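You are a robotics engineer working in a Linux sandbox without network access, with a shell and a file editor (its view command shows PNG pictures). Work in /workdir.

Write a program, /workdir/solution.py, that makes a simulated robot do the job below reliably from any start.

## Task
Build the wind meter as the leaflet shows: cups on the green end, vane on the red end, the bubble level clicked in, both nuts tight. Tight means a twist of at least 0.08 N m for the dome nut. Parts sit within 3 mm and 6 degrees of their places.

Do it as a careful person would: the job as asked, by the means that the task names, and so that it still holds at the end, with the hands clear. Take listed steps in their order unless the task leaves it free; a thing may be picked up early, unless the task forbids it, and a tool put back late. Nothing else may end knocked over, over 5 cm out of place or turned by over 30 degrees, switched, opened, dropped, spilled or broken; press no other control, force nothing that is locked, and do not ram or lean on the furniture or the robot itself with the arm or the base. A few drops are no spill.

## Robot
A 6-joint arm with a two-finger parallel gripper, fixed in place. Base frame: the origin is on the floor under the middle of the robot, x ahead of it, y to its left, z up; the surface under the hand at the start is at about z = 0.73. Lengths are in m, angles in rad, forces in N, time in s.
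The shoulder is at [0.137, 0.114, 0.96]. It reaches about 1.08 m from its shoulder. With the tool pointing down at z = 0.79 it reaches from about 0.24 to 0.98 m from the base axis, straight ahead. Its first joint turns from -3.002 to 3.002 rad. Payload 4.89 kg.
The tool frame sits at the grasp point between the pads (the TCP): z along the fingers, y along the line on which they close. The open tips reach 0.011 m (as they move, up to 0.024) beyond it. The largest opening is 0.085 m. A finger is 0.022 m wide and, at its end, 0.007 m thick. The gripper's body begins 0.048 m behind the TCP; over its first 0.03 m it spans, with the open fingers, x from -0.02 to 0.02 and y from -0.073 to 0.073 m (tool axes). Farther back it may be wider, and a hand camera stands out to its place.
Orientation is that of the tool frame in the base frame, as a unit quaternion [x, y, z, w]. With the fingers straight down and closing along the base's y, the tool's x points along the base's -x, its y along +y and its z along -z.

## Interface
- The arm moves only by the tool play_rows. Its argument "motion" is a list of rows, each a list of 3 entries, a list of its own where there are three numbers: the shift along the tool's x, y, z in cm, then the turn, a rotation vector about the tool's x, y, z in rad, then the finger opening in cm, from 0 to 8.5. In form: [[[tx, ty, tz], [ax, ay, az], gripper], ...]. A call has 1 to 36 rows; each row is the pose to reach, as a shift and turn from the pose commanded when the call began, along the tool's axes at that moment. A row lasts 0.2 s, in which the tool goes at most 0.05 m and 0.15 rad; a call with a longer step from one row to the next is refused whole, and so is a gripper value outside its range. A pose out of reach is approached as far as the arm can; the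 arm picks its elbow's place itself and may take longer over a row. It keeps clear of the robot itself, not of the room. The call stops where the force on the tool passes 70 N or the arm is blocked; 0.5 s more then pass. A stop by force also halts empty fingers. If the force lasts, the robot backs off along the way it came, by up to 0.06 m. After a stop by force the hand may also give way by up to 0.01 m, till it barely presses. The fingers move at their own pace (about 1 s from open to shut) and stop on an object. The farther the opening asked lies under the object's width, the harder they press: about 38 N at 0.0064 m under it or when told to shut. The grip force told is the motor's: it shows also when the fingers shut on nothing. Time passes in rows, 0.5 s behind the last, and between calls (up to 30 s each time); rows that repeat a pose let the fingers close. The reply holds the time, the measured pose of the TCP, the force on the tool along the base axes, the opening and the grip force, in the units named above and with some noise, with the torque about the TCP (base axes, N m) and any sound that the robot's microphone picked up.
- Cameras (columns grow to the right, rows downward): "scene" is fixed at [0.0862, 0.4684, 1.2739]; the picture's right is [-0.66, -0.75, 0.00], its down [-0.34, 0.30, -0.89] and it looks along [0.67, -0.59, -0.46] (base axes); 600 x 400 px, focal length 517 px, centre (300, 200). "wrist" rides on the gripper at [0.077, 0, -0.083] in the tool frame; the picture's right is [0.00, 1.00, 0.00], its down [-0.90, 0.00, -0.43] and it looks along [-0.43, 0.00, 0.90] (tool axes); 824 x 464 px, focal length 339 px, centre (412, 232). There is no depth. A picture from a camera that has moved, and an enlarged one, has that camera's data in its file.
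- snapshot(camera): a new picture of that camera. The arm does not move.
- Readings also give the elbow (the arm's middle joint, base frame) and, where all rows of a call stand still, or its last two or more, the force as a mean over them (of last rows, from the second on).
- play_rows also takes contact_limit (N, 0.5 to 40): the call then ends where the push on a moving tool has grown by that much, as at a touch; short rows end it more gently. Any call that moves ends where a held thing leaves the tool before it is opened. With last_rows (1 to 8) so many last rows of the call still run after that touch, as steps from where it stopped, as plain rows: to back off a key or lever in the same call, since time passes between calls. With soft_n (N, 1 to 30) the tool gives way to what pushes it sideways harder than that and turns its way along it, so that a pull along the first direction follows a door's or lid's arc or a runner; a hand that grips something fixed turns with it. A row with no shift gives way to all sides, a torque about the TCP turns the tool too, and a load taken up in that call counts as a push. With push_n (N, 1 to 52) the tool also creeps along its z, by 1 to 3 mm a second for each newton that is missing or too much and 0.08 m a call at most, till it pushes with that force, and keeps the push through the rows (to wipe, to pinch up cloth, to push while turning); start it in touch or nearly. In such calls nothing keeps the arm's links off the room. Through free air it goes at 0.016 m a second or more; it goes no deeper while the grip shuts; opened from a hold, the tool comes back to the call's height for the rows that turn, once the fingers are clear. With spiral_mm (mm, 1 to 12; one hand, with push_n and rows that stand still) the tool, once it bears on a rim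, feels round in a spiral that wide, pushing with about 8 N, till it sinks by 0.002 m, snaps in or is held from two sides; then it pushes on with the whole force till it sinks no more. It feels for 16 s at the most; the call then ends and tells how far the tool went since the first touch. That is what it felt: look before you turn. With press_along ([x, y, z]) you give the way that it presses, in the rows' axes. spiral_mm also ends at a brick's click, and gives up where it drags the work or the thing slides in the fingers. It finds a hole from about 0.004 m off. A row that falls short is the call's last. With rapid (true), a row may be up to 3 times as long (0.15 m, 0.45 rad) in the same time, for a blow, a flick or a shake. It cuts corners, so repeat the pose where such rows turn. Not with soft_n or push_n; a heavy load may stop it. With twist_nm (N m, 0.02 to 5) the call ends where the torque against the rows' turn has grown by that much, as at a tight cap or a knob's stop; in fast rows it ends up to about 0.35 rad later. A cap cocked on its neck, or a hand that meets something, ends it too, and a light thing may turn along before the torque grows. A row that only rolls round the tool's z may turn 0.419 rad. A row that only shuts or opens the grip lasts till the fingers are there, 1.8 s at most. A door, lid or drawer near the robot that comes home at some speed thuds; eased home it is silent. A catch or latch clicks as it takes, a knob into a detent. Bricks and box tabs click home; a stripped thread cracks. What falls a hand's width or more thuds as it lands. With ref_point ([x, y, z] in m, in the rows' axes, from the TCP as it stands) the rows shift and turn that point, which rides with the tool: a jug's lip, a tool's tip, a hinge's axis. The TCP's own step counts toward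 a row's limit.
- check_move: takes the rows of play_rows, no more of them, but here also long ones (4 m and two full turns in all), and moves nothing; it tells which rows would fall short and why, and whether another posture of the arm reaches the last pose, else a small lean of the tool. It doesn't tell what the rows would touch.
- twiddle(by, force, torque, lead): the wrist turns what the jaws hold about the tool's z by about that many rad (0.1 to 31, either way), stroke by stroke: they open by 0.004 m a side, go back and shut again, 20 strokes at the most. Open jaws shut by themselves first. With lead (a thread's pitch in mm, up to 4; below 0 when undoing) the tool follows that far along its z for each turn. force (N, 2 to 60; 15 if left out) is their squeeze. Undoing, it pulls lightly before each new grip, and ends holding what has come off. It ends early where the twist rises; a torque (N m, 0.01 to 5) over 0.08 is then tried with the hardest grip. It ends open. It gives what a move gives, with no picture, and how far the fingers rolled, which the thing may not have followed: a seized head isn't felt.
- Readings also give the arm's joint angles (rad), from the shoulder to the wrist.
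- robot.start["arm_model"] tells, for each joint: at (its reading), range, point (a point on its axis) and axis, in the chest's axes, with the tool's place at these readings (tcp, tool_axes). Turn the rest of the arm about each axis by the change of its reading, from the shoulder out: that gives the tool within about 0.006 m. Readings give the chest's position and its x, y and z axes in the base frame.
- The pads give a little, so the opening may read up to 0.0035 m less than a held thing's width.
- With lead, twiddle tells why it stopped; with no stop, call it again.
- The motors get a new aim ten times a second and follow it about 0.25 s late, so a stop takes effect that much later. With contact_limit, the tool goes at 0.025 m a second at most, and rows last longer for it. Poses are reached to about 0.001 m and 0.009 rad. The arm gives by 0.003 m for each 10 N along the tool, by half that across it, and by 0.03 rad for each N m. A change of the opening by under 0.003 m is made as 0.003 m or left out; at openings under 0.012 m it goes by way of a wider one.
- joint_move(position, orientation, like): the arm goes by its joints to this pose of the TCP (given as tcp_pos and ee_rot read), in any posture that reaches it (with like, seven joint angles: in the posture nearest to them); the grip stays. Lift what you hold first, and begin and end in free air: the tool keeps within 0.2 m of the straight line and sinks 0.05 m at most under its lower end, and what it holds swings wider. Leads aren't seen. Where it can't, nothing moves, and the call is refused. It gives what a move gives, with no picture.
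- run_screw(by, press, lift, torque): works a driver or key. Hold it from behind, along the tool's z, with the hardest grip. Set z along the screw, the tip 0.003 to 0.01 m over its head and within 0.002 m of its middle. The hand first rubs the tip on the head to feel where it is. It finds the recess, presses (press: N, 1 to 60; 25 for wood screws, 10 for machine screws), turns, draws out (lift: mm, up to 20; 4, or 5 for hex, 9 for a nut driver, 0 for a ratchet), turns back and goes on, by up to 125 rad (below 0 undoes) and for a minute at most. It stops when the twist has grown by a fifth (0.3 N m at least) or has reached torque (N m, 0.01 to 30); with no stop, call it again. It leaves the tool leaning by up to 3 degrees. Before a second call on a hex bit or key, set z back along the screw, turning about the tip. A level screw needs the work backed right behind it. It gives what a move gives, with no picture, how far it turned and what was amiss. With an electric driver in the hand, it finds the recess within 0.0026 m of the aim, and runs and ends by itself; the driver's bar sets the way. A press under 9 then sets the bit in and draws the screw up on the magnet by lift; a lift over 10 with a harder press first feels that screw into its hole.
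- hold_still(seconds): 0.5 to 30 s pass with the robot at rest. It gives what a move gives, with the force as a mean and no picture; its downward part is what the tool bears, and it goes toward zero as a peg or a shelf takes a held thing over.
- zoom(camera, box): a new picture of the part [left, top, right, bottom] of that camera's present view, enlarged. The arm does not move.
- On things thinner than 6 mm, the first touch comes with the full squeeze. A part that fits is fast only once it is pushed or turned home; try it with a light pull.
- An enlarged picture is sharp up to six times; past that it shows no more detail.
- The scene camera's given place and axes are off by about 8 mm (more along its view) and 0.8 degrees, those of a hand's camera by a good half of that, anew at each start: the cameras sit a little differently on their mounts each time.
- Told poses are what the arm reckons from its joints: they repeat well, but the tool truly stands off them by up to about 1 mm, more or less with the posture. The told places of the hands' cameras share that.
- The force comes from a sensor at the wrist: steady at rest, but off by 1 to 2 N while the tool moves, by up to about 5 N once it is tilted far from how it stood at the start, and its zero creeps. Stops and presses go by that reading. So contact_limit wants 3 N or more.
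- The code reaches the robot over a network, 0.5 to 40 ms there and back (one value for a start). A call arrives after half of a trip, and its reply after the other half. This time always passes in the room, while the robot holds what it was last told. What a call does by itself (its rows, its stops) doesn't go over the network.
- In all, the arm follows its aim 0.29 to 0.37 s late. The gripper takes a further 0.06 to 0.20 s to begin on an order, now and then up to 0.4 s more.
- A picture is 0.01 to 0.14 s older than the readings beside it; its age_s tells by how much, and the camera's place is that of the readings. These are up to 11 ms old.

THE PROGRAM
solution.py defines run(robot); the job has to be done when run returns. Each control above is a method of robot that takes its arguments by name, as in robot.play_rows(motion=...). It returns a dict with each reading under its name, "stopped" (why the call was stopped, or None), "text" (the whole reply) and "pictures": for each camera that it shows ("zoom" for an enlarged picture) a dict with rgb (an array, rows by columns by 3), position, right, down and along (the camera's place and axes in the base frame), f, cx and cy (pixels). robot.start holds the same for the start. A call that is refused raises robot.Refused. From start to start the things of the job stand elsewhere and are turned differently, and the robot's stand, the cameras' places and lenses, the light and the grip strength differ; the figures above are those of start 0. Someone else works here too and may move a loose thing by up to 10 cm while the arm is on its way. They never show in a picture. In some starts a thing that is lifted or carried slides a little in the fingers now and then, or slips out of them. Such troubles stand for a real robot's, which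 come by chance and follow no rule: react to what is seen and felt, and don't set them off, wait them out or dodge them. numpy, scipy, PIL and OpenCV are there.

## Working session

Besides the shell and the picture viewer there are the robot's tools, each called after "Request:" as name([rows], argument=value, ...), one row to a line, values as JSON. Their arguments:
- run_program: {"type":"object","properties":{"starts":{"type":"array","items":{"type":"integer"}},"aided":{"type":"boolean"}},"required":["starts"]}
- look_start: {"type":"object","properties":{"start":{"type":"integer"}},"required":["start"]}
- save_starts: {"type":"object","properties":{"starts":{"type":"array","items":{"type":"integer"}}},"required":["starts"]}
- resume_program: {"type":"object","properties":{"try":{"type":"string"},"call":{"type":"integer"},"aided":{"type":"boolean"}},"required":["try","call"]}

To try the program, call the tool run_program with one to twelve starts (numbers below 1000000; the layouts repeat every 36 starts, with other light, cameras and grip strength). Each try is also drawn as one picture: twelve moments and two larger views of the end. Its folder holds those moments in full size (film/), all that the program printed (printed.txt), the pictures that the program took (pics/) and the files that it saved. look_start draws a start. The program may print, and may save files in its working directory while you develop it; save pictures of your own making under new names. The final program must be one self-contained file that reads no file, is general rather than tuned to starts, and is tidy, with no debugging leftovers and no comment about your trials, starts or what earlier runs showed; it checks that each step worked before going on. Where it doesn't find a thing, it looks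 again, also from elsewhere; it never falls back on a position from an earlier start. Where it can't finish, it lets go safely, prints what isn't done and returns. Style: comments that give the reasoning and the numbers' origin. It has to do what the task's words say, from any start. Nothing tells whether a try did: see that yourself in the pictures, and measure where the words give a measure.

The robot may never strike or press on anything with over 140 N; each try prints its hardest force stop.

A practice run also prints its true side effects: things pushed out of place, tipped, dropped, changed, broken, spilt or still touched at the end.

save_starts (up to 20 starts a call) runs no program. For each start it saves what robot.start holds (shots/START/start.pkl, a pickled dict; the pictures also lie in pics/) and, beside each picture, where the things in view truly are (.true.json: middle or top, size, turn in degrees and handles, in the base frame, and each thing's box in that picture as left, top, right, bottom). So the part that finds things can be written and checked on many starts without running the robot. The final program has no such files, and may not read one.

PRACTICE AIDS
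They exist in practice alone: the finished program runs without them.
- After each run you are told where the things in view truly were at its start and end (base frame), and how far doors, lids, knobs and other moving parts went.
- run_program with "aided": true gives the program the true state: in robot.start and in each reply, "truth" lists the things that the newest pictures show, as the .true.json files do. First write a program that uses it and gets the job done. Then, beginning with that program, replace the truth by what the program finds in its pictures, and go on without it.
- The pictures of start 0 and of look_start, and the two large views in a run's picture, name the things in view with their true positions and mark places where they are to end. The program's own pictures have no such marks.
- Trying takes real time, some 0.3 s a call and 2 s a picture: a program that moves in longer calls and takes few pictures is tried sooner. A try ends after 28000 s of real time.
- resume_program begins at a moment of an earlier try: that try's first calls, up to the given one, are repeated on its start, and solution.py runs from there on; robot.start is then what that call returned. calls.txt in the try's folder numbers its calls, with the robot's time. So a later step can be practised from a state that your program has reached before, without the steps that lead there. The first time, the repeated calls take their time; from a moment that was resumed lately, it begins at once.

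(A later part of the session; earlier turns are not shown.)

```bash
cd /workdir/dev && cat p7_hand.py
```

```text
# ----------------------------------------------------------------------------------------
# Handling: taking parts, checking them in the hand, pushing them home, putting them down
# ----------------------------------------------------------------------------------------

# How a round part is held, in mm: its width there, and how far the tips stay over its underside.
HOLDS = {LEVEL: (20, 5.5), SPEED_SENSOR: (27, 1.8), DIRECTION_SENSOR: (27, 1.8), TALL_HOUSING: (27, 25),
         SHORT_HOUSING: (38, 3), BEARING: (18.8, 0), CUP_HUB: (42, 3), VANE_HUB: (42, 3), NUT: (24, 2.5)}
PLAY = 10 * MM      # the fingers open this much wider than a part
SQUEEZE = 7 * MM    # and shut this much narrower, which gives their full force
YAWS = np.arange(-180, 180, 15) * DEG
LEANS = np.array([0, 10, -10, 20, -20, 30, -30, 40, -40]) * DEG
# Where to try next when a part catches. Bores and sockets take a miss of about 0.7 mm.
ASIDE = [radius * MM * level_way((first + angle) * DEG)
         for radius, first in ((0.8, 0), (1.4, 45), (2.0, 0)) for angle in (0, 180, 90, 270)]
SPINE = np.r_[np.arange(40)[:, None] * X, np.arange(1, 10)[:, None] * -Z] * MM    # the middle of stem and peg


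class Grip:
    """The hand's pose in a part's frame, the part's width there, and how unwelcome the grip is.

    Pads that come at a stem askew roll it square as they shut.
    """

    def __init__(self, hand, width, cost, askew=0.0):
        self.hand, self.width, self.cost, self.askew = hand, width, cost, askew

    def on(self, part):
        return part.place @ turn(self.askew * X) @ self.hand


def pads_on(height, yaw, lean, width, low_corner=12 * MM):
    """The hand with the lowest point of its tips at a height. Leaning, it holds near that corner."""
    along = low_corner * np.sin(np.clip(lean, -30 * DEG, 30 * DEG))
    height += (PAD_HALF - abs(along)) * abs(np.sin(lean))
    return shift(height * Z) @ pointing_down(yaw, lean) @ shift([-along, 0, -tip_reach(width)])


def round_grips(shape, leans=LEANS):
    width, tips = np.array(HOLDS[shape]) * MM
    return [Grip(pads_on(tips, yaw, lean, width), width, 6 * abs(lean)) for lean in leans for yaw in YAWS]


# A hub held by its boss, with the tips just over its face, cannot slip under a push.
BOSS_GRIPS = [Grip(pads_on(HUB_FACE + 0.6 * MM, yaw, 0, BOSS_WIDTH), BOSS_WIDTH, 0) for yaw in YAWS]


def stem_grips(shape):
    """Grips with the pads flat on the stem. At yaw 0 the camera is on the peg's side and sees it.

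    A part that stands in its rack or hub is held just outside the peg's head, with the tips
    level with the stem's underside. One that lies is held from the side, outside the hub's rim.
    """
    width, middle = 2 * STEM_HALF, (13 if shape is POINTER else 16) * MM
    grips = [Grip(shift(middle * X) @ pads_on(-2.3 * MM, yaw, 0, width), width, yaw) for yaw in (0, np.pi)]
    if shape is POINTER:
        # Its stem is too short for other grips, but its nose takes the pads from any side.
        return grips + [Grip(shift(BULK[POINTER]) @ turn(side * X) @ pads_on(-4 * MM, yaw, lean, NOSE_WIDTH, 0), NOSE_WIDTH,
                             3 + yaw + abs(side) + 4 * abs(lean))
                        for side in YAWS[5:-4] for lean in LEANS[:5] for yaw in (0, np.pi)]
    grips += [Grip(shift((middle + 6 * MM) * X) @ pads_on(-2.8 * MM, yaw, lean, width, 0), width, 4 + yaw + 6 * abs(lean))
              for lean in 1.2 * LEANS[1:5] for yaw in (0, np.pi)]
    return grips + [Grip(shift((middle + 6 * MM) * X) @ turn(side * X) @ pads_on(-depth, yaw, lean, width, 0), width,
                         2 + yaw + 3 * abs(lean) + (5 * MM - depth) / MM)
                    for side in (-90 * DEG, 90 * DEG) for lean in 1.2 * LEANS[:7]
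                    for depth in (5 * MM, 3 * MM) for yaw in (0, np.pi)]


def tipping_grips(shape):
    """Grips that lean halfway to a round part's side, from either end, or come from that side.

    They serve to set it up again, by a quarter turn at a time.
    """
    width, tips = np.array(HOLDS[shape]) * MM
    band = shape.skin[np.abs(length(shape.skin[:, :2]) - width / 2) < 0.1 * MM, 2]
    middle = shift((band.min() + band.max()) / 2 * Z)
    hands = [pads_on(max(tips - 4 * MM, 1 * MM), yaw, lean * DEG, width, corner * MM)
             for yaw in YAWS[::2] for lean in (40, 50, -40, -50) for corner in (12, 3)]
    hands += [middle @ turn(np.pi * Y) @ inverse(middle) @ hand for hand in hands]
    hands += [middle @ turn(side * Y) @ pads_on(-4 * MM, yaw, 0, width) for side in (-90 * DEG, 90 * DEG) for yaw in (0, np.pi)]
    return [Grip(hand, width, 5) for hand in hands]


def rough_grips(shape):
    """All grips that hold a part well enough to move it, if not to fit it."""
    if shape not in PEGGED:
        return round_grips(shape) + tipping_grips(shape)
    width, grips = 2 * STEM_HALF, []
    for middle, side, lean, depth, yaw in itertools.product((11, 16, 21, 26), YAWS[::6], 1.4 * LEANS, (6, 3), (0, np.pi)):
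        hand = shift(middle * MM * X) @ turn(side * X) @ pads_on(-depth * MM, yaw, lean, width, 0)
        if hand_gap(hand, width + 2 * MM, shape.skin) > 0.5 * MM:
            grips += [Grip(hand, width, 4 * abs(roll) + 2 * abs(lean) + (6 - depth) / 2, roll) for roll in 1.75 * LEANS[:5]]
    # Closing along the stem, the pads meet the peg squarely however the part has rolled.
    for side, aside, depth, yaw in itertools.product(YAWS, (-7, 0, 7), (3, 1), (-90 * DEG, 90 * DEG)):
        hand = shift(SPINE[-1]) @ turn(side * X) @ shift(aside * MM * Y) @ pads_on(-depth * MM, yaw, 0, PEG_WIDTH)
        if hand_gap(hand, PEG_WIDTH + 3 * MM, shape.skin) > 1.2 * MM:
            grips.append(Grip(hand, PEG_WIDTH, 3 - depth / 2))
    return grips + (bowl_grips() if shape is CUP else stem_grips(shape))


def bowl_grips():
    """Grips across a cup's rim. Friction of 0.3 would hold a rim that lies up to 33 degrees askew."""
    width, grips = 2 * BOWL_RADIUS, []
    for around, askew, lean, yaw in itertools.product((45, 65, 90, 115, 135), (0, 15, -15), YAWS, (0, np.pi)):
        across = shift(BOWL) @ turn((90 - around) * DEG * Y) @ turn((90 - askew) * DEG * X)
        hand = across @ turn(lean * Y) @ pads_on(-6 * MM, yaw, 0, width)
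        if hand_gap(hand, width + 3 * MM, CUP.skin) > 1 * MM:
            grips.append(Grip(hand, width, 2 + abs(askew) / 15))
    return grips


def pinched(place):
    """The point of stem, peg or bowl that lies between the tips, given the part's place in the tool frame."""
    spine = apply(place, np.r_[SPINE, [BOWL]])
    return spine[length(spine - (tip_reach(PEG_WIDTH) - 4 * MM) * Z).argmin()]


def squared(place, width):
    """A part's place in the tool frame once the pads have shut on it: centred, and a stem or peg flat between them."""
    face, pivot = place[:3, np.abs(place[1, :3]).argmax()], pinched(place)
    normal = np.cross(face * np.sign(face[1]), Y) * (width <= PEG_WIDTH)
    return shift(pivot * (1, 0, 1)) @ turn(unit(normal) * np.arcsin(length(normal))) @ shift(-pivot) @ place


def way_out(hand):
    """The most nearly upward way that runs along the pads."""
    return unit(Z - hand[2, 1] * hand[:3, 1])


class Hands(Bench):
    def __init__(self, robot):
        super().__init__(robot)
        self.down = Z   # which way was down, in the tool frame, when the held part was taken
        self.fit_to_use = False     # whether it may be fitted as it is held
        self.astray = []    # the shapes of parts that got lost
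        self.refuted = []   # parts that a close look did not find where they seemed to be

    def holders(self, part):
        """The stand or rack that a part is in. The fingers come close to it, and go by feel there."""
        return [thing for thing in self.things if part.place[2, 2] > 0.9 and (
            thing.shape is BEARING_STAND and length((thing.middle - part.middle)[:2]) < 8 * MM
            or thing.shape in (CUP_RACK, VANE_RACK) and part.shape in PEGGED
            and (np.abs(apply(inverse(thing.place), part.place[:3, 3])[:2]) < (8 * MM, thing.shape.high[1])).all())]

    def merit(self, space, hand, width, travel, floor):
        """The room, in mm up to 5, for the open hand on its way in, less a little for an awkward wrist."""
        flipped = is_sideways(hand)
        joints = self.arm.solve(hand, flipped)
        # The last 1.5 mm are gone by feel, so a touch there does no harm.
        room = -1 if joints is None else min(
            space.gap(shift(height * (Z if flipped else way_out(hand))) @ hand, width + PLAY, flipped, floor)
            for height in (1.5 * MM, travel / 2, travel + 15 * MM))
        if room < 0.5 * MM:
            return -np.inf
        return min(room / MM, 5) - 0.5 * abs(joints[5]) - 3 * flipped * abs(np.cos(joints[4]))

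    def choose_grip(self, part, grips, seats, travel, spared=()):
        """The grip and the number of the seat that leave most room at both ends of the carry, or None.

        seats holds pairs of a place for the part and how unwelcome that is. The spared things
        do not count there.
        """
        here, there = self.space(part, *self.holders(part), loaded=False), self.space(part, *spared, loaded=False)
        floor = part.points[:, 2].min() if part.shape in PEGGED or part.place[2, 2] < 0.99 else 0
        known, best = {}, (-np.inf, None)

        def at_seat(hand, width):
            key = tuple(np.round(hand[:3].ravel(), 4) + 0.0)
            if key not in known:
                known[key] = self.merit(there, hand, width, travel, MAT_TOP - 2 * MM)
            return known[key]

        for grip in sorted(grips, key=lambda g: g.cost):
            if 10 - grip.cost < best[0] + 0.5:
                break
            hand = grip.on(part)
            if hand[2, 2] > -0.6:
                continue
            total = self.merit(here, hand, grip.width, 30 * MM, floor) - grip.cost
            if total == -np.inf or total + 5 < best[0] or hand_gap(hand, grip.width + 7 * MM, part.points) < 0.5 * MM:
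                continue
            for number, (seat, cost) in enumerate(seats):
                if total + 5 - cost > best[0] + 0.5:
                    merit = total + at_seat(seat @ grip.hand, grip.width) - cost
                    best = max(best, (merit, (grip, number)), key=lambda choice: choice[0])
        if best[1]: print("   grip", round(best[0], 1), show(best[1][0].hand), best[1][1])    #DEV
        return best[1]

    def choose_seat(self, seats, travel, costs=0):
        """The number of the seat that leaves most room to the hand, as it holds the part."""
        space = self.space(loaded=False)
        merits = [self.merit(space, self.hand_for(seat), self.arm.width, travel, MAT_TOP - 2 * MM) for seat in seats]
        if max(merits, default=-np.inf) == -np.inf:
            raise Trouble(f"there is no room to put the {self.held.shape.name} in its place")
        return int(np.argmax(np.subtract(merits, costs)))

    def inspect(self, part, tilts=None):
        """Fix a part's place by two close looks from different sides."""
        shape, place, views = part.shape, part.place, []
        near = shift(part.middle + 70 * MM * Z) @ pointing_down(self.arm.bearing(part.middle))
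        if shape in PEGGED:
            for slant in (0, 40 * DEG):
                points = np.r_[part.points + 8 * MM, part.points - 8 * MM]
                views.append(self.look_at([part], points, near, slant, views, 0.5 * slant * place[:3, 0], 0.16))
            # Only a socket holds such a part upright, and that holds it true.
            if tilts or self.holders(part):
                place = shift(place[:3, 3]) @ turn(heading(place[:3, 0]) * Z)
                place, met = search(views, shape, place, slack(4, tilts or [0.3, 1, 4]))
            else:
                place, met = best_of(search(views, shape, place @ turn(roll * X), slack(4, [12, 5, 4]))
                                     for roll in np.array([0, -25, 25]) * DEG)
            if shape is CUP and met < 0.62 and not tilts:
                # It is black, and from afar one attitude looks much like another.
                spot = shift([*apply(part.place, BOWL)[:2], MAT_TOP]) @ turn(heading(part.place[:3, 0]) * Z)
                place, met = best_of([(place, met), locate_anyhow(views, CUP, spot, 18 * DEG)])
        else:
            turns = 10 * DEG if shape in HUBS else 0.0
            for slant in (0, 30 * DEG):
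                views.append(self.look_at([part], apply(place, shape.skin), near, slant, views))
                place, met = locate(views[-1:], shape, place, 5 * MM, turns)
                if met < 0.3:
                    break
            place, met = fit(views, shape, place, slack([3, 3, 2], [0.01, 0.01, 3 if turns else 0.01]))
        print("   seen", shape.name, round(met, 2), show(place), "moved", show(inverse(part.place) @ place)); tile("seen", views, shape, place)    #DEV
        if met < 0.4:
            self.refuted.append(Thing(shape, part.place))
            self.astray.append(shape)
            raise Trouble(f"the {shape.name} is not where it was")
        part.place = place

    def hunt(self, shape):
        """Seek a part that may have fallen: by its colours, most of all where these are new. Lists what it finds."""
        known = [thing for thing in self.things if thing.shape in PARTS and thing.score > SURE]
        plan = self.plan_of(self.overview(), known)
        disc = ring(0, np.clip(round(shape.size / MM / 5), 8, 25))
        marks = [(1, colour, 8, disc) for colour in sorted({colour for weight, colour, _, _ in MARKS[shape] if weight > 0})]
        radius = length(shape.skin - BULK.get(shape, shape.middle)).max()
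        for score, spot in plan.search(marks, 4, apart=radius + 10 * MM, before=self.plan_of(self.first_views)):
            if score < 0.06:
                break
            part, views = Thing(shape, spot @ settled(shape, SAME)), []
            points = apply(spot, along_circle(radius + 8 * MM, 12 * MM, 10 * MM)[0])
            near = shift(spot[:3, 3] + 80 * MM * Z) @ pointing_down(self.arm.bearing(spot[:3, 3]))
            for slant in (0, 35 * DEG):
                views.append(self.look_at([part], points, near, slant, views))
            part.place, met = locate_anyhow(views, shape, spot, np.pi)
            print("   hunt", shape.name, round(score, 2), show(spot)[:2], round(met, 2), show(part.place)); tile("hunt %.2f" % met, views, shape, part.place)    #DEV
            if met > 0.6 and not any(other.shape is shape and part.overlaps(other) for other in known):
                self.things = [t for t in self.things if t.shape is not shape or t.score > SURE] + [part]
                return [part]
        return []

    def take(self, part, grip):
        arm, hand, shape = self.arm, grip.on(part), part.shape
        above = shift(30 * MM * way_out(hand)) @ hand
        self.go(above, grip.width + PLAY)
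        arm.move(blend(hand, above, 0.5), step=15 * MM)
        if arm.feel(hand[:3, 3] - arm.aim[:3, 3], step=2.5 * MM):
            if arm.place[2, 3] > hand[2, 3] + 2.5 * MM:
                arm.move(above)
                raise Trouble(f"the fingers met something at the {shape.name}")
            arm.move(raised(arm.place, 1 * MM))
        arm.grip(grip.width - SQUEEZE)
        print("   took", round(arm.width * 1e3, 1), arm.force, show(inverse(hand) @ arm.place))    #DEV
        if not grip.width - 3.5 * MM < arm.width < grip.width + (1.2 if shape in PEGGED and not grip.askew else 2.5) * MM:
            arm.grip(grip.width + PLAY)
            arm.move(above)
            raise Trouble(f"the fingers missed the {shape.name}")
        view = self.look_in_hand(shape, part.place)
        if shape in PEGGED:
            part.place = squared(inverse(view.hand) @ part.place, grip.width)
        else:
            # The part still stands on its ground, so its height is sure and one look tells the rest.
            place, met = locate([view], shape, part.place, 2.5 * MM, 2 * DEG * (shape in HUBS))
            print("   gripped", round(met, 2), show(inverse(part.place) @ place)); tile("gripped", [view], shape, place)    #DEV
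            part.place = inverse(view.hand) @ place
        self.things.remove(part)
        self.fit_to_use = True
        self.held, self.down, arm.loaded = part, -arm.place[2, :3], True
        dump_held(self, view, "standing")    #DEV
        arm.move(above, step=10 * MM)

    def look_in_hand(self, shape, place):
        """A picture of a part between the fingers, or of its peg alone where that faces the camera."""
        peg_shows = shape in PEGGED and place[:3, 0] @ self.arm.place[:3, 0] < 0
        return self.look(apply(place, shape.skin[shape.skin[:, 0] < 5 * MM] if peg_shows else shape.skin))

    def check_held(self):
        """See whether the part has moved between the fingers.

        One picture tells little along its line of sight. So the part is taken to have slid
        downward and turned between the pads, and that only where it fits clearly better.
        """
        arm, part = self.arm, self.held
        if not arm.holding:
            raise Trouble(f"the {part.shape.name} is not in the hand")
        view = self.look_in_hand(part.shape, arm.place @ part.place)
        dump_held(self, view, "carried")    #DEV
        pivot = pinched(part.place) if part.shape in PEGGED else part.middle
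        frame = shift(pivot) @ turn(np.cross(Z, self.down))
        shape, frame = assembled("held", [(part.shape, inverse(frame) @ part.place)]), view.hand @ frame
        stayed, met = fit([view], shape, frame, slack([0.03, 0.3, 0.3], [0.02, 0.2, 0.02]))
        places = spread(stayed, (shift, Z, 6 * MM, 0.4 * MM), (turn, Y, 16 * DEG, 2 * DEG))
        moved = places[rate_places([view], shape, places, 0.4 * MM).argmax()]
        moved, better = fit([view], shape, moved, slack([0.05, 0.1, 1], [0.02, 1.5, 0.02]), 0.8 * MM)
        print("   in hand", round(met, 2), show(inverse(frame) @ stayed), round(better, 2), show(inverse(frame) @ moved), round(arm.width * 1e3, 1))    #DEV
        tile("held %.2f" % met, [view], shape, stayed)    #DEV
        if better > met + 0.2: print("   SLID"); tile("slid %.2f" % better, [view], shape, moved)    #DEV
        part.place = inverse(view.hand) @ (moved if better > met + 0.2 else stayed) @ inverse(frame) @ view.hand @ part.place

    def hand_for(self, place):
        return place @ inverse(self.held.place)

    def let_go(self, height):
        """Open the fingers and draw them away from the part, to a height over it. Gives the part."""
        arm, part = self.arm, self.held
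        part.place = arm.place @ part.place
        self.things.append(part)
        self.held, arm.loaded = None, False
        arm.grip(max(arm.opening, min(arm.width + PLAY, OPEN)))
        if is_sideways(arm.aim):
            arm.move(arm.aim @ shift(-25 * MM * Z), step=10 * MM)
        self.rise(height)
        return part

    def rise(self, height, rest=0):
        """Go up. The robot halts once on the way if it takes the parting for a lost hold."""
        goal = raised(self.arm.aim, height)
        if self.arm.move(goal, step=20 * MM, rest=rest):
            self.arm.move(goal, step=20 * MM, rest=rest)

    def spare_places(self, part):
        """Ways for a part to rest at a free spot of the mat, each with how unwelcome it is.

        A round one stands upright or else lies with its top toward the robot, which can then set it up.
        """
        shape, others = part.shape, cKDTree(self.space(part).points[:, :2])
        if shape in PEGGED:
            rolls = {CUP: (90, 65, 115, 140, 40, -90), TAIL: (90, -90), POINTER: (75, -75, 105, -105)}[shape]
            rests = [(yaw, lying(shape, roll * DEG), 2 * rank) for rank, roll in enumerate(rolls) for yaw in YAWS[::3]]
        else:
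            rests = [(yaw, SAME, 0) for yaw in YAWS[::3]]
            rests += [(yaw, settled(shape, turn(-90 * DEG * Y) @ turn(spin * Z)), 10) for yaw in YAWS[9:16:3] for spin in YAWS[::6]]
        places = [(shift(spot) @ turn((self.arm.bearing(spot) + yaw) * Z) @ attitude, cost)
                  for spot in self.free_spots(part) for yaw, attitude, cost in rests]
        return [entry for entry in places if others.query(apply(entry[0], shape.skin[::5])[:, :2])[0].min() > 6 * MM]

    def set_down(self, place):
        self.go(self.hand_for(raised(place, 25 * MM)))
        self.check_held()
        self.arm.move(self.hand_for(raised(place, 12 * MM)))
        self.arm.feel(-20 * MM * Z, step=1.5 * MM)
        self.let_go(45 * MM)

    def lay_nearer(self, part):
        """Take a part in whatever way there is, and lay it where any grip is open."""
        places = self.spare_places(part)
        grips = [grip for grip in rough_grips(part.shape) if not (grip.askew and self.holders(part))]
        choice = self.choose_grip(part, grips, places, 10 * MM)
        if choice is not None:
            print("   lay nearer", part.shape.name, show(part.place), show(places[choice[1]][0]), show(choice[0].on(part)))    #DEV
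            self.take(part, choice[0])
            self.fit_to_use = False
            self.set_down(places[choice[1]][0])
        return choice is not None

    def drag_clear(self, part):
        """Where the fingers find no room round a part, put their tips on it and draw it into the open."""
        arm, space = self.arm, self.space(part)
        spot = apply(part.place, BOWL if part.shape is CUP else part.shape.middle)
        spot[2] = part.points[length((part.points - spot)[:, :2]) < 20 * MM, 2].max()
        options = []
        for way, yaw, lean in itertools.product(map(level_way, YAWS[::2]), YAWS[::2], LEANS[:7]):
            hands = [shift(spot + step * way) @ pads_on(0, yaw, lean, 0, 0) for step in (0, 20 * MM, 40 * MM)]
            if arm.solve(raised(hands[0], 30 * MM)) is not None and min(space.gap(hand, 0) for hand in hands) > 2 * MM:
                room = sum(space.tree.query(part.points[::4] + step * way + 3 * MM * Z)[0].clip(0, 20 * MM).mean()
                           for step in (10 * MM, 25 * MM, 40 * MM))
                options.append((room - 0.01 * abs(lean) + 0.002 * way @ unit(arm.base - spot), hands))
        if not options:
            raise Trouble(f"there is no room to take the {part.shape.name}")
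        first, _, last = max(options, key=lambda option: option[0])[1]
        print("   drag", show(first), show(last))    #DEV
        self.go(raised(first, 30 * MM), 0)
        arm.move(raised(first, 6 * MM))
        arm.feel((part.points[:, 2].min() + 2 * MM - spot[2] - 6 * MM) * Z, step=1.5 * MM)
        print("   drag touch", show(inverse(first) @ arm.place), arm.force)    #DEV
        arm.move(raised(arm.aim, -1.5 * MM))
        arm.feel(last[:3, 3] - first[:3, 3], 12, 4 * MM)
        self.rise(40 * MM)

    def lower(self, seat, stages, near, threaded=0.0, along=0.0):
        """Lower the held part by feel until it rests near its seat.

        stages holds heights over the seat, each with the length of the rows that lead to it.
        Where the part catches it is lifted and tried just beside. Under the height threaded
        the shaft is in its bore and would only be dragged along; there it is rubbed instead.
        """
        arm, hand = self.arm, self.hand_for(seat)
        for aside in ASIDE:
            for level, step in stages:
                way = hand[2, 3] + level - arm.aim[2, 3]
                if way < -step and arm.feel(way * Z, step=step):
                    break
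            height = arm.place[2, 3] - hand[2, 3]
            print("   lowered", show(inverse(seat) @ arm.place @ self.held.place), arm.force)    #DEV
            if height < -2.5 * MM or not arm.holding:
                break
            if height < near:
                return
            if height > threaded:
                arm.move(shift(aside) @ raised(hand, height + 2 * MM), rest=1)
            elif not self.rub(along):
                break
        self.rise(max(stages[0][0] - height, 0) + 20 * MM)
        raise Trouble(f"the {self.held.shape.name} does not go into its place")

    def rub(self, along, press=2 * MM):
        """Press on with about 4 N and rub through the middle, in ever new directions. True once the hand gives."""
        arm = self.arm
        start, height = arm.aim, arm.place[2, 3]
        pressed = raised(start, -press)
        for way in (level_way(along + angle * DEG) for angle in (0, 90, 45, 135, 0, 90)):
            arm.move(pressed, shift(1.5 * MM * way) @ pressed, shift(-1.5 * MM * way) @ pressed, pressed, step=1 * MM, rest=1)
            print("      rub %.1f" % ((arm.place[2, 3] - height) / MM), arm.force)    #DEV
            if (height - arm.place[2, 3]) / press > 0.65:
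                return True
        arm.move(start)
        return False
```

```bash
cd /workdir/dev && cat p4_arm.py p6_bench.py
```

```text
# ----------------------------------------------------------------------------------------
# The arm and the hand camera
# ----------------------------------------------------------------------------------------

ROW_SHIFT, ROW_TURN, ROWS = 0.045, 0.13, 36     # a little under the limits of play_rows
STIFFNESS = 2.2 / MM    # with which the tool presses, in N for each m that its aim lies deeper


class Arm:
    """Moves by absolute poses, and works out beforehand which of them the arm reaches."""

    def __init__(self, robot):
        self.robot = robot
        model = robot.start["arm_model"]
        real = [k for k, axis in enumerate(model["axis"]) if np.any(axis)]
        self.real, self.limits = real, np.array(model["range"])[real]
        base, shoulder, elbow, wrist, bend, _ = np.array(model["point"])[real]
        sideways, outward = np.array(model["axis"])[real][[1, 4]]
        self.base = base + robot.start["chest position"]
        self.upper_arm, self.forearm = (length(v - (v @ sideways) * sideways) for v in (elbow - shoulder, wrist - elbow))
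        self.side_step = (bend - base) @ sideways
        self.wrist_step = abs((model["tcp"] - bend) @ outward)
        self.hand_length = (model["tcp"] - bend) @ np.array(model["tool_axes"][2])
        self.offset = np.zeros(3)
        self.told = ""      # the replies since it was last cleared, with the sounds heard
        self.note(robot.start)
        self.aim = self.place.copy()
        self.opening = min(self.width, 85 * MM)
        self.loaded = False     # whether a part is meant to be between the fingers

    def note(self, reply):
        self.place = pose(Rotation.from_quat(reply["ee_rot"]).as_matrix(), reply["tcp_pos"] + self.offset)
        self.joints = np.array(reply["joint angles"])[self.real]
        self.force = np.array(reply.get("mean force", reply["ft_force"]))
        self.width = reply["grip_width"]
        self.told += reply["text"]
        return reply["stopped"]

    def agree_with(self, hand):
        """The told places of tool and camera differ by up to 1 mm, with the posture.

        Things are measured by the camera, so each picture's word on the hand is taken.
        """
        change = shift(hand[:3, 3] - self.place[:3, 3])
        self.offset, self.place, self.aim = apply(change, self.offset), change @ self.place, change @ self.aim

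    @property
    def flipped(self):
        return self.joints[4] < 0

    @property
    def holding(self):
        return self.width > self.opening + 2 * MM

    def solve(self, place, flipped=False):
        """Joint angles for a pose, elbow up, or None if it is out of easy reach."""
        tool_x, _, tool_z, tcp = place[:3].T
        centre = tcp - self.hand_length * tool_z - self.base
        if length(centre[:2]) < 0.28:
            return None
        swing = heading(centre) - np.arcsin(self.side_step / length(centre[:2]))
        out, side = level_way(swing), level_way(swing + np.pi / 2)
        bend = np.arccos(np.clip(tool_z @ side, -1, 1)) * (-1 if flipped else 1)
        if abs(np.sin(bend)) < 0.35:    # near this stretch the wrist would spin round
            return None
        pitch = np.arctan2(-(tool_z @ out) / np.sin(bend), -tool_z[2] / np.sin(bend))
        link = np.cos(pitch) * out - np.sin(pitch) * Z
        roll = np.arctan2(tool_x @ np.cross(link, tool_z), -tool_x @ link)
        wrist = centre - self.wrist_step * link
        cos = (((wrist @ out) ** 2 + wrist[2] ** 2 - self.upper_arm ** 2 - self.forearm ** 2)
               / (2 * self.upper_arm * self.forearm))
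        if not -1 < cos < np.cos(0.22):     # 5 mm short of the stretched arm
            return None
        elbow = np.arccos(cos)
        shoulder = np.arctan2(wrist @ out, wrist[2]) - np.arctan2(self.forearm * np.sin(elbow),
                                                                 self.upper_arm + self.forearm * cos)
        middle = self.limits[3].mean()
        joints = np.array([wrap(swing), shoulder, elbow, middle + wrap(shoulder + elbow - pitch - middle), bend, roll])
        return joints if ((joints > self.limits[:, 0] + 0.15) & (joints < self.limits[:, 1] - 0.15)).all() else None

    def forward(self, joints):
        """The tool's pose at these joint angles, and points along the wrist and the forearm."""
        swing, shoulder, elbow, wrist_turn, bend, roll = joints
        out, side = level_way(swing), level_way(swing + np.pi / 2)
        upper, fore = (np.sin(angle) * out + np.cos(angle) * Z for angle in (shoulder, shoulder + elbow))
        end = self.base + self.upper_arm * upper + self.forearm * fore
        wrist = end + self.side_step * side
        pitch = shoulder + elbow - wrist_turn
        link = np.cos(pitch) * out - np.sin(pitch) * Z
        tool_z = np.cos(bend) * side + np.sin(bend) * np.cross(side, link)
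        tool_x = -np.cos(roll) * link + np.sin(roll) * np.cross(link, tool_z)
        place = pose(np.array([tool_x, np.cross(tool_z, tool_x), tool_z]).T,
                     wrist + self.wrist_step * link + self.hand_length * tool_z)
        return place, np.array([wrist, (wrist + end) / 2, end, end - 0.08 * fore, end - 0.16 * fore])

    def bearing(self, point):
        """The yaw in which the hand leans straight away from the shoulder."""
        away = (point - self.base)[:2]
        return heading(away) - np.arcsin(min(1, self.side_step / length(away)))

    def move(self, *places, opening=None, step=ROW_SHIFT, rest=0, **options):
        """Go through the places on straight lines. Gives the reason if the robot stopped."""
        if opening is not None:
            self.opening = float(np.clip(opening, 0, 85 * MM))
        path, last = [], self.aim
        for place in places or [self.aim]:
            between = inverse(last) @ place
            count = int(max(length(between[:3, 3]) / step, length(turn_vector(between)) / ROW_TURN) + 0.999)
            path += [blend(last, place, (k + 1) / max(count, 1)) for k in range(max(count, 1))]
            last = place
        path += [last] * rest
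        while path:
            # A call ends before its turn nears half a circle, where rotation vectors jump.
            moves = [inverse(self.aim) @ place for place in path[:ROWS]]
            moves = list(itertools.takewhile(lambda m: length(turn_vector(m)) < 2.8, moves))
            rows = [[(100 * m[:3, 3]).tolist(), turn_vector(m).tolist(), 100 * self.opening] for m in moves]
            stopped = self.note(self.robot.play_rows(motion=rows, **options))
            if stopped:
                self.aim = self.place.copy() if "measured one" in stopped else self.nearest([self.aim] + path[:len(rows)])
                if self.loaded and "left the tool" in stopped:
                    raise Trouble("the part slipped out of the fingers")
                return stopped
            self.aim, path = path[len(rows) - 1], path[len(rows):]
        return None

    def nearest(self, path):
        """The pose on a path that the tool has got to."""
        fine = [blend(a, b, share) for a, b in zip(path, path[1:]) for share in np.linspace(0, 1, 21)]
        miss = [inverse(place) @ self.place for place in fine]
        best = fine[np.argmin([length(m[:3, 3]) + 0.03 * length(turn_vector(m)) for m in miss])].copy()
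        way = unit(path[-1][:3, 3] - path[0][:3, 3])
        best[:3, 3] += way * ((self.place[:3, 3] - best[:3, 3]) @ way)
        return best

    def settle(self, place, close=0.75 * MM):
        """In free air: go to a pose, and take up any drift between this aim and the robot's own.

        The arm takes its aim in steps of 0.9 mm and 9 mrad, so a smaller miss tells nothing.
        """
        if not np.array_equal(place, self.aim):
            self.move(place, rest=2)
        for _ in range(2):
            miss = inverse(place) @ self.place
            if length(miss[:3, 3]) < close and length(turn_vector(miss)) < close / (80 * MM):
                break
            self.aim = blend(self.aim, self.place, 0.6 if length(miss[:3, 3]) < 2 * MM else 1)
            self.move(place, rest=2)

    def grip(self, opening):
        self.move(opening=opening, rest=2)
        return self.width

    def feel(self, way, limit=4.0, step=1 * MM):
        """Go along a way until the push has grown by limit; True at such a touch.

        A stop takes a third of a second, in which 1 mm rows add about 4 N.
        """
        return self.move(shift(way) @ self.aim, step=step, contact_limit=limit) is not None

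    def swing(self, place, joints):
        """Change between the two postures of the wrist, which no straight move can."""
        like = np.zeros(7)
        like[self.real] = joints
        stopped = self.note(self.robot.joint_move(position=place[:3, 3].tolist(), like=like.tolist(),
                                                  orientation=Rotation.from_matrix(place[:3, :3]).as_quat().tolist()))
        self.aim = self.place.copy()
        return stopped

    def twiddle(self, angle, torque):
        """Screw on what is between the fingers. Gives how far they rolled, and why they stopped."""
        reply = self.robot.twiddle(by=angle, force=15, torque=torque, lead=THREAD_PITCH / MM)
        stopped = self.note(reply)
        self.aim, self.opening = self.place.copy(), self.width
        return reply["fingers rolled"], stopped


class Eye:
    """The hand camera. Its true place on the hand is found once, by calibrate."""

    def __init__(self, arm):
        self.arm = arm
        picture = arm.robot.start["pictures"]["wrist"]
        self.mount = inverse(arm.place) @ told_camera(picture)
        self.focal, self.size = picture["f"], np.array(picture["rgb"].shape[1::-1])
        self.correction = SAME

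    def zoom(self, box):
        picture = self.arm.robot.zoom(camera="wrist", box=[int(round(edge)) for edge in box])["pictures"]["zoom"]
        hand = told_camera(picture) @ inverse(self.mount)
        self.arm.agree_with(hand)
        return View(picture, self.correction, hand, self.arm.width)

    def look(self, points, border=6 * MM):
        """An enlarged picture that takes in the points; six times is as sharp as it gets."""
        local = apply(inverse(self.arm.place @ self.mount @ self.correction), np.reshape(points, (-1, 3)))
        pixels = self.size / 2 + self.focal * local[:, :2] / np.maximum(local[:, 2:], 0.02)
        low, high = pixels.min(0), pixels.max(0)
        needed = high - low + 2 * border * self.focal / max(local[:, 2].min(), 0.02)
        half = self.size / 2 * np.clip((needed / self.size).max(), 1 / 6, 1)
        middle = np.clip((low + high) / 2, half, self.size - half)
        return self.zoom(np.r_[middle - half, middle + half])

    def centre_on_tool(self, hands):
        """Take out of the mount that part of the offsets, at these hands, which turns with the tool."""
        matrix = np.vstack([np.c_[hand[:3, :2], np.eye(3)] for hand, _ in hands])
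        print("   mount", np.linalg.lstsq(matrix, np.concatenate([offset for _, offset in hands]), rcond=None)[0] / MM)    #DEV
        self.mount[:2, 3] += np.linalg.lstsq(matrix, np.concatenate([offset for _, offset in hands]), rcond=None)[0][:2]

    def stand(self, point, distance, hand, off_axis, aside=0.0):
        """The hand, moved to where the camera sees a point off_axis from the tool's z, toward the fingers."""
        ray = unit(np.array([-np.tan(off_axis), np.tan(aside), 1]))
        return shift(point - apply(hand, self.mount[:3, 3] + distance * ray)) @ hand

    def takes_in(self, hand, points):
        """Whether the points lie between the picture's upper edge and the fingertips."""
        x, y, z = (apply(inverse(hand), points) - self.mount[:3, 3]).T
        return ((-x > np.tan(-6 * DEG) * z) & (-x < np.tan(30 * DEG) * z) & (np.abs(y) < 0.9 * z)).all()


# ----------------------------------------------------------------------------------------
# The bench: what stands where, and moves and looks that keep clear of it
# ----------------------------------------------------------------------------------------

WIDE_BERTH = 12 * MM    # kept from all things on the way
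LINK_RADIUS = 62 * MM   # of the wrist and the forearm
OPEN = 85 * MM


def is_sideways(hand):
    """A hand that points nearly level is reached with the wrist turned over."""
    return hand[2, 2] > -0.4


def hand_gap(hand, opening, points):
    """The least distance from the hand to the points, up to 30 mm."""
    low, high = hand_boxes(opening)
    points = apply(inverse(hand), points)
    points = points[((points > low.min(0) - 30 * MM) & (points < high.max(0) + 30 * MM)).all(1), None]
    return length(np.maximum(np.maximum(low - points, points - high), 0)).min(initial=30 * MM)


class Space:
    """The room that some things leave to the hand and to what it holds."""

    def __init__(self, arm, things, held=None):
        self.arm = arm
        self.points = np.concatenate([thing.points for thing in things] + [[(0, 0, -1.0)]])
        self.tree = cKDTree(self.points)
        self.held = None if held is None else held.points[::3]

    def gap(self, hand, opening, flipped=False, floor=MAT_TOP):
        """The least distance to a thing or the floor, up to 30 mm; -1 for a pose out of reach."""
        joints = self.arm.solve(hand, flipped)
        if joints is None:
            return -1.0
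        links = self.arm.forward(joints)[1]
        low, high = hand_boxes(opening)
        upward = hand[2, :3]
        gaps = [30 * MM, self.tree.query(links, distance_upper_bound=0.1)[0].min() - LINK_RADIUS,
                links[:, 2].min() - LINK_RADIUS - MAT_TOP,
                hand[2, 3] + np.minimum(low * upward, high * upward).sum(1).min() - floor]
        gaps.append(hand_gap(hand, opening, self.points))
        if self.held is not None:
            held = apply(hand, self.held)
            gaps += [self.tree.query(held, distance_upper_bound=30 * MM)[0].min(), held[:, 2].min() - floor]
        return min(gaps)

    def hides(self, hand, eye, point):
        """Whether something stands in the line of sight, short of the point's last 25 mm."""
        line = along_lines([eye], [point + 25 * MM * unit(eye - point)], 4 * MM)[0]
        trees = [self.tree] + ([] if self.held is None else [cKDTree(apply(hand, self.held))])
        return any(tree.query(line, distance_upper_bound=0.01)[0].min() < 8 * MM for tree in trees)


class Bench:
    def __init__(self, robot):
        self.arm = Arm(robot)
        self.eye = Eye(self.arm)
        self.things = []
        self.held = None    # a thing whose place is in the tool frame
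        self.mat = find_mat([View(robot.start["pictures"]["scene"])])
        self.mat_colour = None
        self.first_views = []   # of the bench as it was before anything could fall

    def all(self, shape):
        return [thing for thing in self.things if thing.shape is shape]

    def space(self, *spared, loaded=True):
        return Space(self.arm, [t for t in self.things if t not in spared], self.held if loaded else None)

    # Moving

    def lifted(self, place, height, flipped):
        """The pose at a height over a place, drawn in toward the robot as far as the reach asks."""
        inward = unit((self.arm.base - place[:3, 3]) * (1, 1, 0))
        for drawn in np.arange(0, 0.3, 0.01):
            above = shift(max(height - place[2, 3], 0) * Z + drawn * inward) @ place
            if self.arm.solve(above, flipped) is not None:
                return above
        return place

    def route(self, goal, opening):
        """The lowest way to a pose that keeps its berth. The joints turn evenly between its corners."""
        arm, space = self.arm, self.space()
        start, flipped = arm.aim, arm.flipped
        ends = [(place, max(space.gap(place, opening, flipped), 0)) for place in (start, goal)]
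        for berth, back, height in itertools.product((WIDE_BERTH, 4 * MM), (0, 0.06), (0, 0.84, 0.88, 0.92, 0.96, 1.0, 1.06)):
            first, last = (place @ shift(-back * Z) for place in (start, goal))
            corners = [first, self.lifted(first, height, flipped), self.lifted(last, height, flipped), last, goal]
            joints = [arm.joints] + [arm.solve(place, flipped) for place in corners]
            if any(angles is None for angles in joints):
                continue
            path = []
            for first, last in zip(joints, joints[1:]):
                # No part of the hand moves by more than 20 mm from one trial to the next.
                count = int(np.abs(last - first) @ (0.9, 0.9, 0.5, 0.3, 0.25, 0.1) / (20 * MM) + 0.8)
                path += [arm.forward(first + (last - first) * (k + 1) / count)[0] for k in range(count)]
            # Close to its ends the way may be as tight as they are.
            if all(space.gap(place, opening, flipped) >= min(
                    [berth] + [gap - 1.5 * MM + 0.1 * length(place[:3, 3] - end[:3, 3]) for end, gap in ends])
                   for place in path[:-1]):
                return thinned(start, path[:-1] + [goal])
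        raise Trouble("there is no free way for the arm")

    def go(self, goal, opening=None, flipped=None):
        arm = self.arm
        flipped = is_sideways(goal) if flipped is None else flipped
        if flipped != arm.flipped:
            self.flip(goal, flipped)
        opening = arm.opening if opening is None else opening
        path = self.route(goal, arm.width if self.held else opening)
        stopped = arm.move(*path, opening=opening, rest=2)
        if stopped:
            raise Trouble(f"the arm was stopped on its way: {stopped}")
        arm.settle(goal, 2 * MM)

    def flip(self, goal, flipped):
        """Turn the wrist over, high above the near side of the mat.

        Only the last joint but one moves, by 50 degrees, through the stretch where it is straight.
        """
        arm = self.arm
        spot = arm.base + 0.62 * level_way(heading(goal[:3, 3] - arm.base)) + 0.06 * Z
        joints = arm.solve(shift(spot) @ pointing_down(arm.bearing(spot)))
        joints[3:] = joints[3] - 45 * DEG, (25 if flipped else -25) * DEG, np.clip(arm.joints[5], -2, 2)
        self.go(arm.forward(joints)[0], flipped=arm.flipped)
        joints[4] *= -1
        stopped = arm.swing(arm.forward(joints)[0], joints)
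        if stopped or arm.flipped != flipped:
            raise Trouble(f"the wrist did not turn over: {stopped}")

    # Looking

    def viewpoint(self, spared, points, stands, unlike=(), flipped=False):
        """The first of the stands that is free and sees the points, from a side not yet seen."""
        space, sight, middle = self.space(), self.space(*spared), points.mean(0)
        for hand in stands:
            eye = apply(hand, self.eye.mount[:3, 3])
            if (all(unit(eye - middle) @ unit(view.eye - middle) < np.cos(22 * DEG) for view in unlike)
                    and self.eye.takes_in(hand, points) and space.gap(hand, self.arm.width, flipped) >= WIDE_BERTH
                    and not sight.hides(hand, eye, middle)):
                return hand
        return None

    def stands(self, point, near, slant, distance, across):
        """Poses for a look at a point; first those near a pose, at the slant and square to across."""
        if is_sideways(near):
            axis = unit(np.cross(Z, near[:3, 2]))
            hands = [turn(yaw * Z) @ turn(dip * axis) @ near
                     for yaw in np.arange(-60, 61, 20) * DEG for dip in np.arange(15, 61, 15) * DEG]
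        else:
            hands = [pointing_down(heading(np.cross(near[:3, 1], Z)) + yaw, lean)
                     for yaw in np.arange(-180, 180, 30) * DEG for lean in np.arange(-45, 46, 15) * DEG]
        found = []
        for hand in hands:
            turned = length(turn_vector(inverse(near) @ hand))
            for off_axis, back in itertools.product((0, 11 * DEG, 20 * DEG), (0, 0.03, 0.07, 0.13, 0.2)):
                stand = self.eye.stand(point, distance + back, hand, off_axis)
                sight = unit(apply(stand, self.eye.mount[:3, 3]) - point)
                found.append((length(stand[:3, 3] - near[:3, 3]) + 0.12 * turned + back
                              + 0.4 * abs(np.arccos(sight[2]) - slant) + abs(sight @ across), stand))
        return [hand for _, hand in sorted(found, key=lambda entry: entry[0])]

    def look_at(self, things, points, near, slant=0.0, unlike=(), across=np.zeros(3), distance=0.15):
        """An enlarged picture of points on the given things, with the wrist in the posture of near."""
        middle, flipped = (points.min(0) + points.max(0)) / 2, is_sideways(near)
        hand = self.viewpoint(things, points, self.stands(middle, near, slant, distance, across), unlike, flipped)
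        if hand is None:
            raise Trouble(f"there is no place to look at the {things[0].shape.name} from")
        self.go(hand, flipped=flipped)
        return self.look(points)

    def free_spots(self, part):
        """Spots on the mat with room for a part and the fingers, the roomiest of the near ones first."""
        spots = apply(self.mat, np.insert(patch(-6, 2, 14), 2, 0, 1) * 25 * MM)
        room = cKDTree(self.space(part).points[:, :2]).query(spots[:, :2])[0] - part.shape.size / 2
        merit = np.minimum(room, 0.04) - 0.05 * length(spots - self.arm.base)
        return [spots[k] for k in np.argsort(-merit)[:5] if room[k] > 5 * MM]

    def look(self, points):
        view = self.eye.look(points, 10 * MM)
        view.covers = self.all(CUP_RACK) + self.all(VANE_RACK)
        return view

    def overview(self, slant=0.0):
        """Six pictures that cover the mat and its verge, each from about 0.38 m."""
        views, size = [], self.eye.size
        yaw = heading(self.mat[:3, 0])
        for forward, sideways in ((-0.1, -0.28), (-0.1, 0), (-0.1, 0.28), (0.11, 0.28), (0.11, 0), (0.11, -0.28)):
            point = apply(self.mat, (forward, sideways, 0))
            stands = (self.eye.stand(point, 0.38, pointing_down(yaw, lean), 12 * DEG)
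                      for lean in slant + np.arange(0, 45, 4) * DEG)
            hand = next((hand for hand in stands if self.arm.solve(hand) is not None), None)
            if hand is not None:
                self.go(hand, None if self.held else OPEN, flipped=False)
                # The box leaves out the bottom third, which the fingers fill.
                views.append(self.eye.zoom(np.r_[size * (1 / 6, 0), size * (5 / 6, 2 / 3)]))
        return views

    def plan_of(self, views, covering=()):
        return Plan(views, self.mat, MAT_HALF + 0.11, self.mat_colour, covering)

    def first_survey(self):
        """Find the mat and the cross arm, and square the camera up roughly on the latter."""
        if self.mat is None:
            self.mat = shift(self.arm.place[:3, 3] * (1.4, 1.4, 0) + MAT_TOP * Z) @ turn(heading(self.arm.place[:3, 3]) * Z)
        for _ in range(3):
            views, guess = self.overview(), self.mat
            self.mat = find_mat(views)
            if self.mat is None:
                raise Trouble("the mat is not in sight")
            if length(self.mat[:3, 3] - guess[:3, 3]) < 0.05 and length(turn_vector(inverse(guess) @ self.mat)) < 0.15:
                break
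        self.mat_colour = np.median(np.concatenate([view.rgb[greenish(view.rgb)] for view in views]), 0)
        rough = self.plan_of(views).search(MARKS[CROSS_ARM], 1, ALL_ROUND)[0][1]
        sightings = [[], [], []]
        for view in views:
            if view.shows(apply(rough, CROSS_ARM.skin)).mean() > 0.35:
                place = locate([view], CROSS_ARM, rough, 20 * MM, 4 * DEG)[0]
                # The camera may sit up to 20 mm off along its view, so the distance is left open.
                place, met = best_of(search([view], CROSS_ARM, shift(farther * MM * unit(place[:3, 3] - view.eye)) @ place,
                                            slack([4, 4, 6], [0.6, 0.6, 1])) for farther in (-14, 0, 14))
                for seen, end in zip(sightings, (GREEN, SAME, RED)):
                    point = apply(place @ end, BEAM_TOP * Z)
                    if met > 0.5 and view.shows(point):
                        seen.append((view, view.on_plane(view.project(point), MAT_TOP + BEAM_TOP)))
        if any(sightings):
            self.correct(calibrate([seen for seen in sightings if seen], 0.5 * MM)[0], views)
        return views

    def correct(self, correction, views):
        self.eye.correction = correction
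        for view in views:
            view.camera = view.told @ correction

    def calibrate_on(self, bearing, views):
        """Find the camera's true place from looks at a bearing, whose seal shows sharply from all sides."""
        point, seen, hands = apply(bearing.place, 6 * MM * Z), [], []
        yaw = self.arm.bearing(point)
        for turned, lean, off_axis, aside, distance in (
                (0, 0, 10, 0, 0.24), (0, 25, 0, 0, 0.14), (0, -25, 25, 0, 0.14), (-80, 0, 10, 28, 0.15),
                (-150, -10, 22, 0, 0.14), (-80, 20, 5, -25, 0.16), (80, 20, 5, 25, 0.16), (80, 0, 10, -28, 0.15)):
            stands = (self.eye.stand(point, distance + back, pointing_down(yaw + (turned + veer) * DEG, lean * DEG),
                                     off_axis * DEG, aside * DEG)
                      for back in (0, 0.03, 0.07, 0.12) for veer in (0, 25, -25))
            hand = self.viewpoint([bearing], point[None], stands)
            if hand is None:
                continue
            self.go(hand)
            view = self.eye.look(point, 25 * MM)
            hands.append((view.hand, self.arm.offset))
            place = locate([view], BEARING, bearing.place, 14 * MM)[0]
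            place = locate([view], BEARING, place, 2.5 * MM)[0]
            place, met = fit([view], BEARING, place, slack(8, 0.01))
            if met > 0.45:
                # Only the line of sight counts, so the point is put back on the known height.
                seen.append((view, view.on_plane(view.project(apply(place, 6 * MM * Z)), point[2])))
        if len(seen) < 5:
            return False
        correction, residue = calibrate([seen], 0.15 * MM)
        print("   calibration", show(correction), round(residue * 1e3, 2))    #DEV
        if residue > 0.5 * MM:
            return False
        self.correct(correction, views)
        self.eye.centre_on_tool(hands)
        return True


def thinned(start, path):
    """Leave out as many of the poses as the length of a row allows."""
    kept = [start]
    for place, following in zip(path, path[1:]):
        step = inverse(kept[-1]) @ following
        bent = unit(place[:3, 3] - kept[-1][:3, 3]) @ unit(following[:3, 3] - place[:3, 3]) < 0.9
        if bent or length(step[:3, 3]) > ROW_SHIFT or length(turn_vector(step)) > ROW_TURN:
            kept.append(place)
    return kept[1:] + path[-1:]
```

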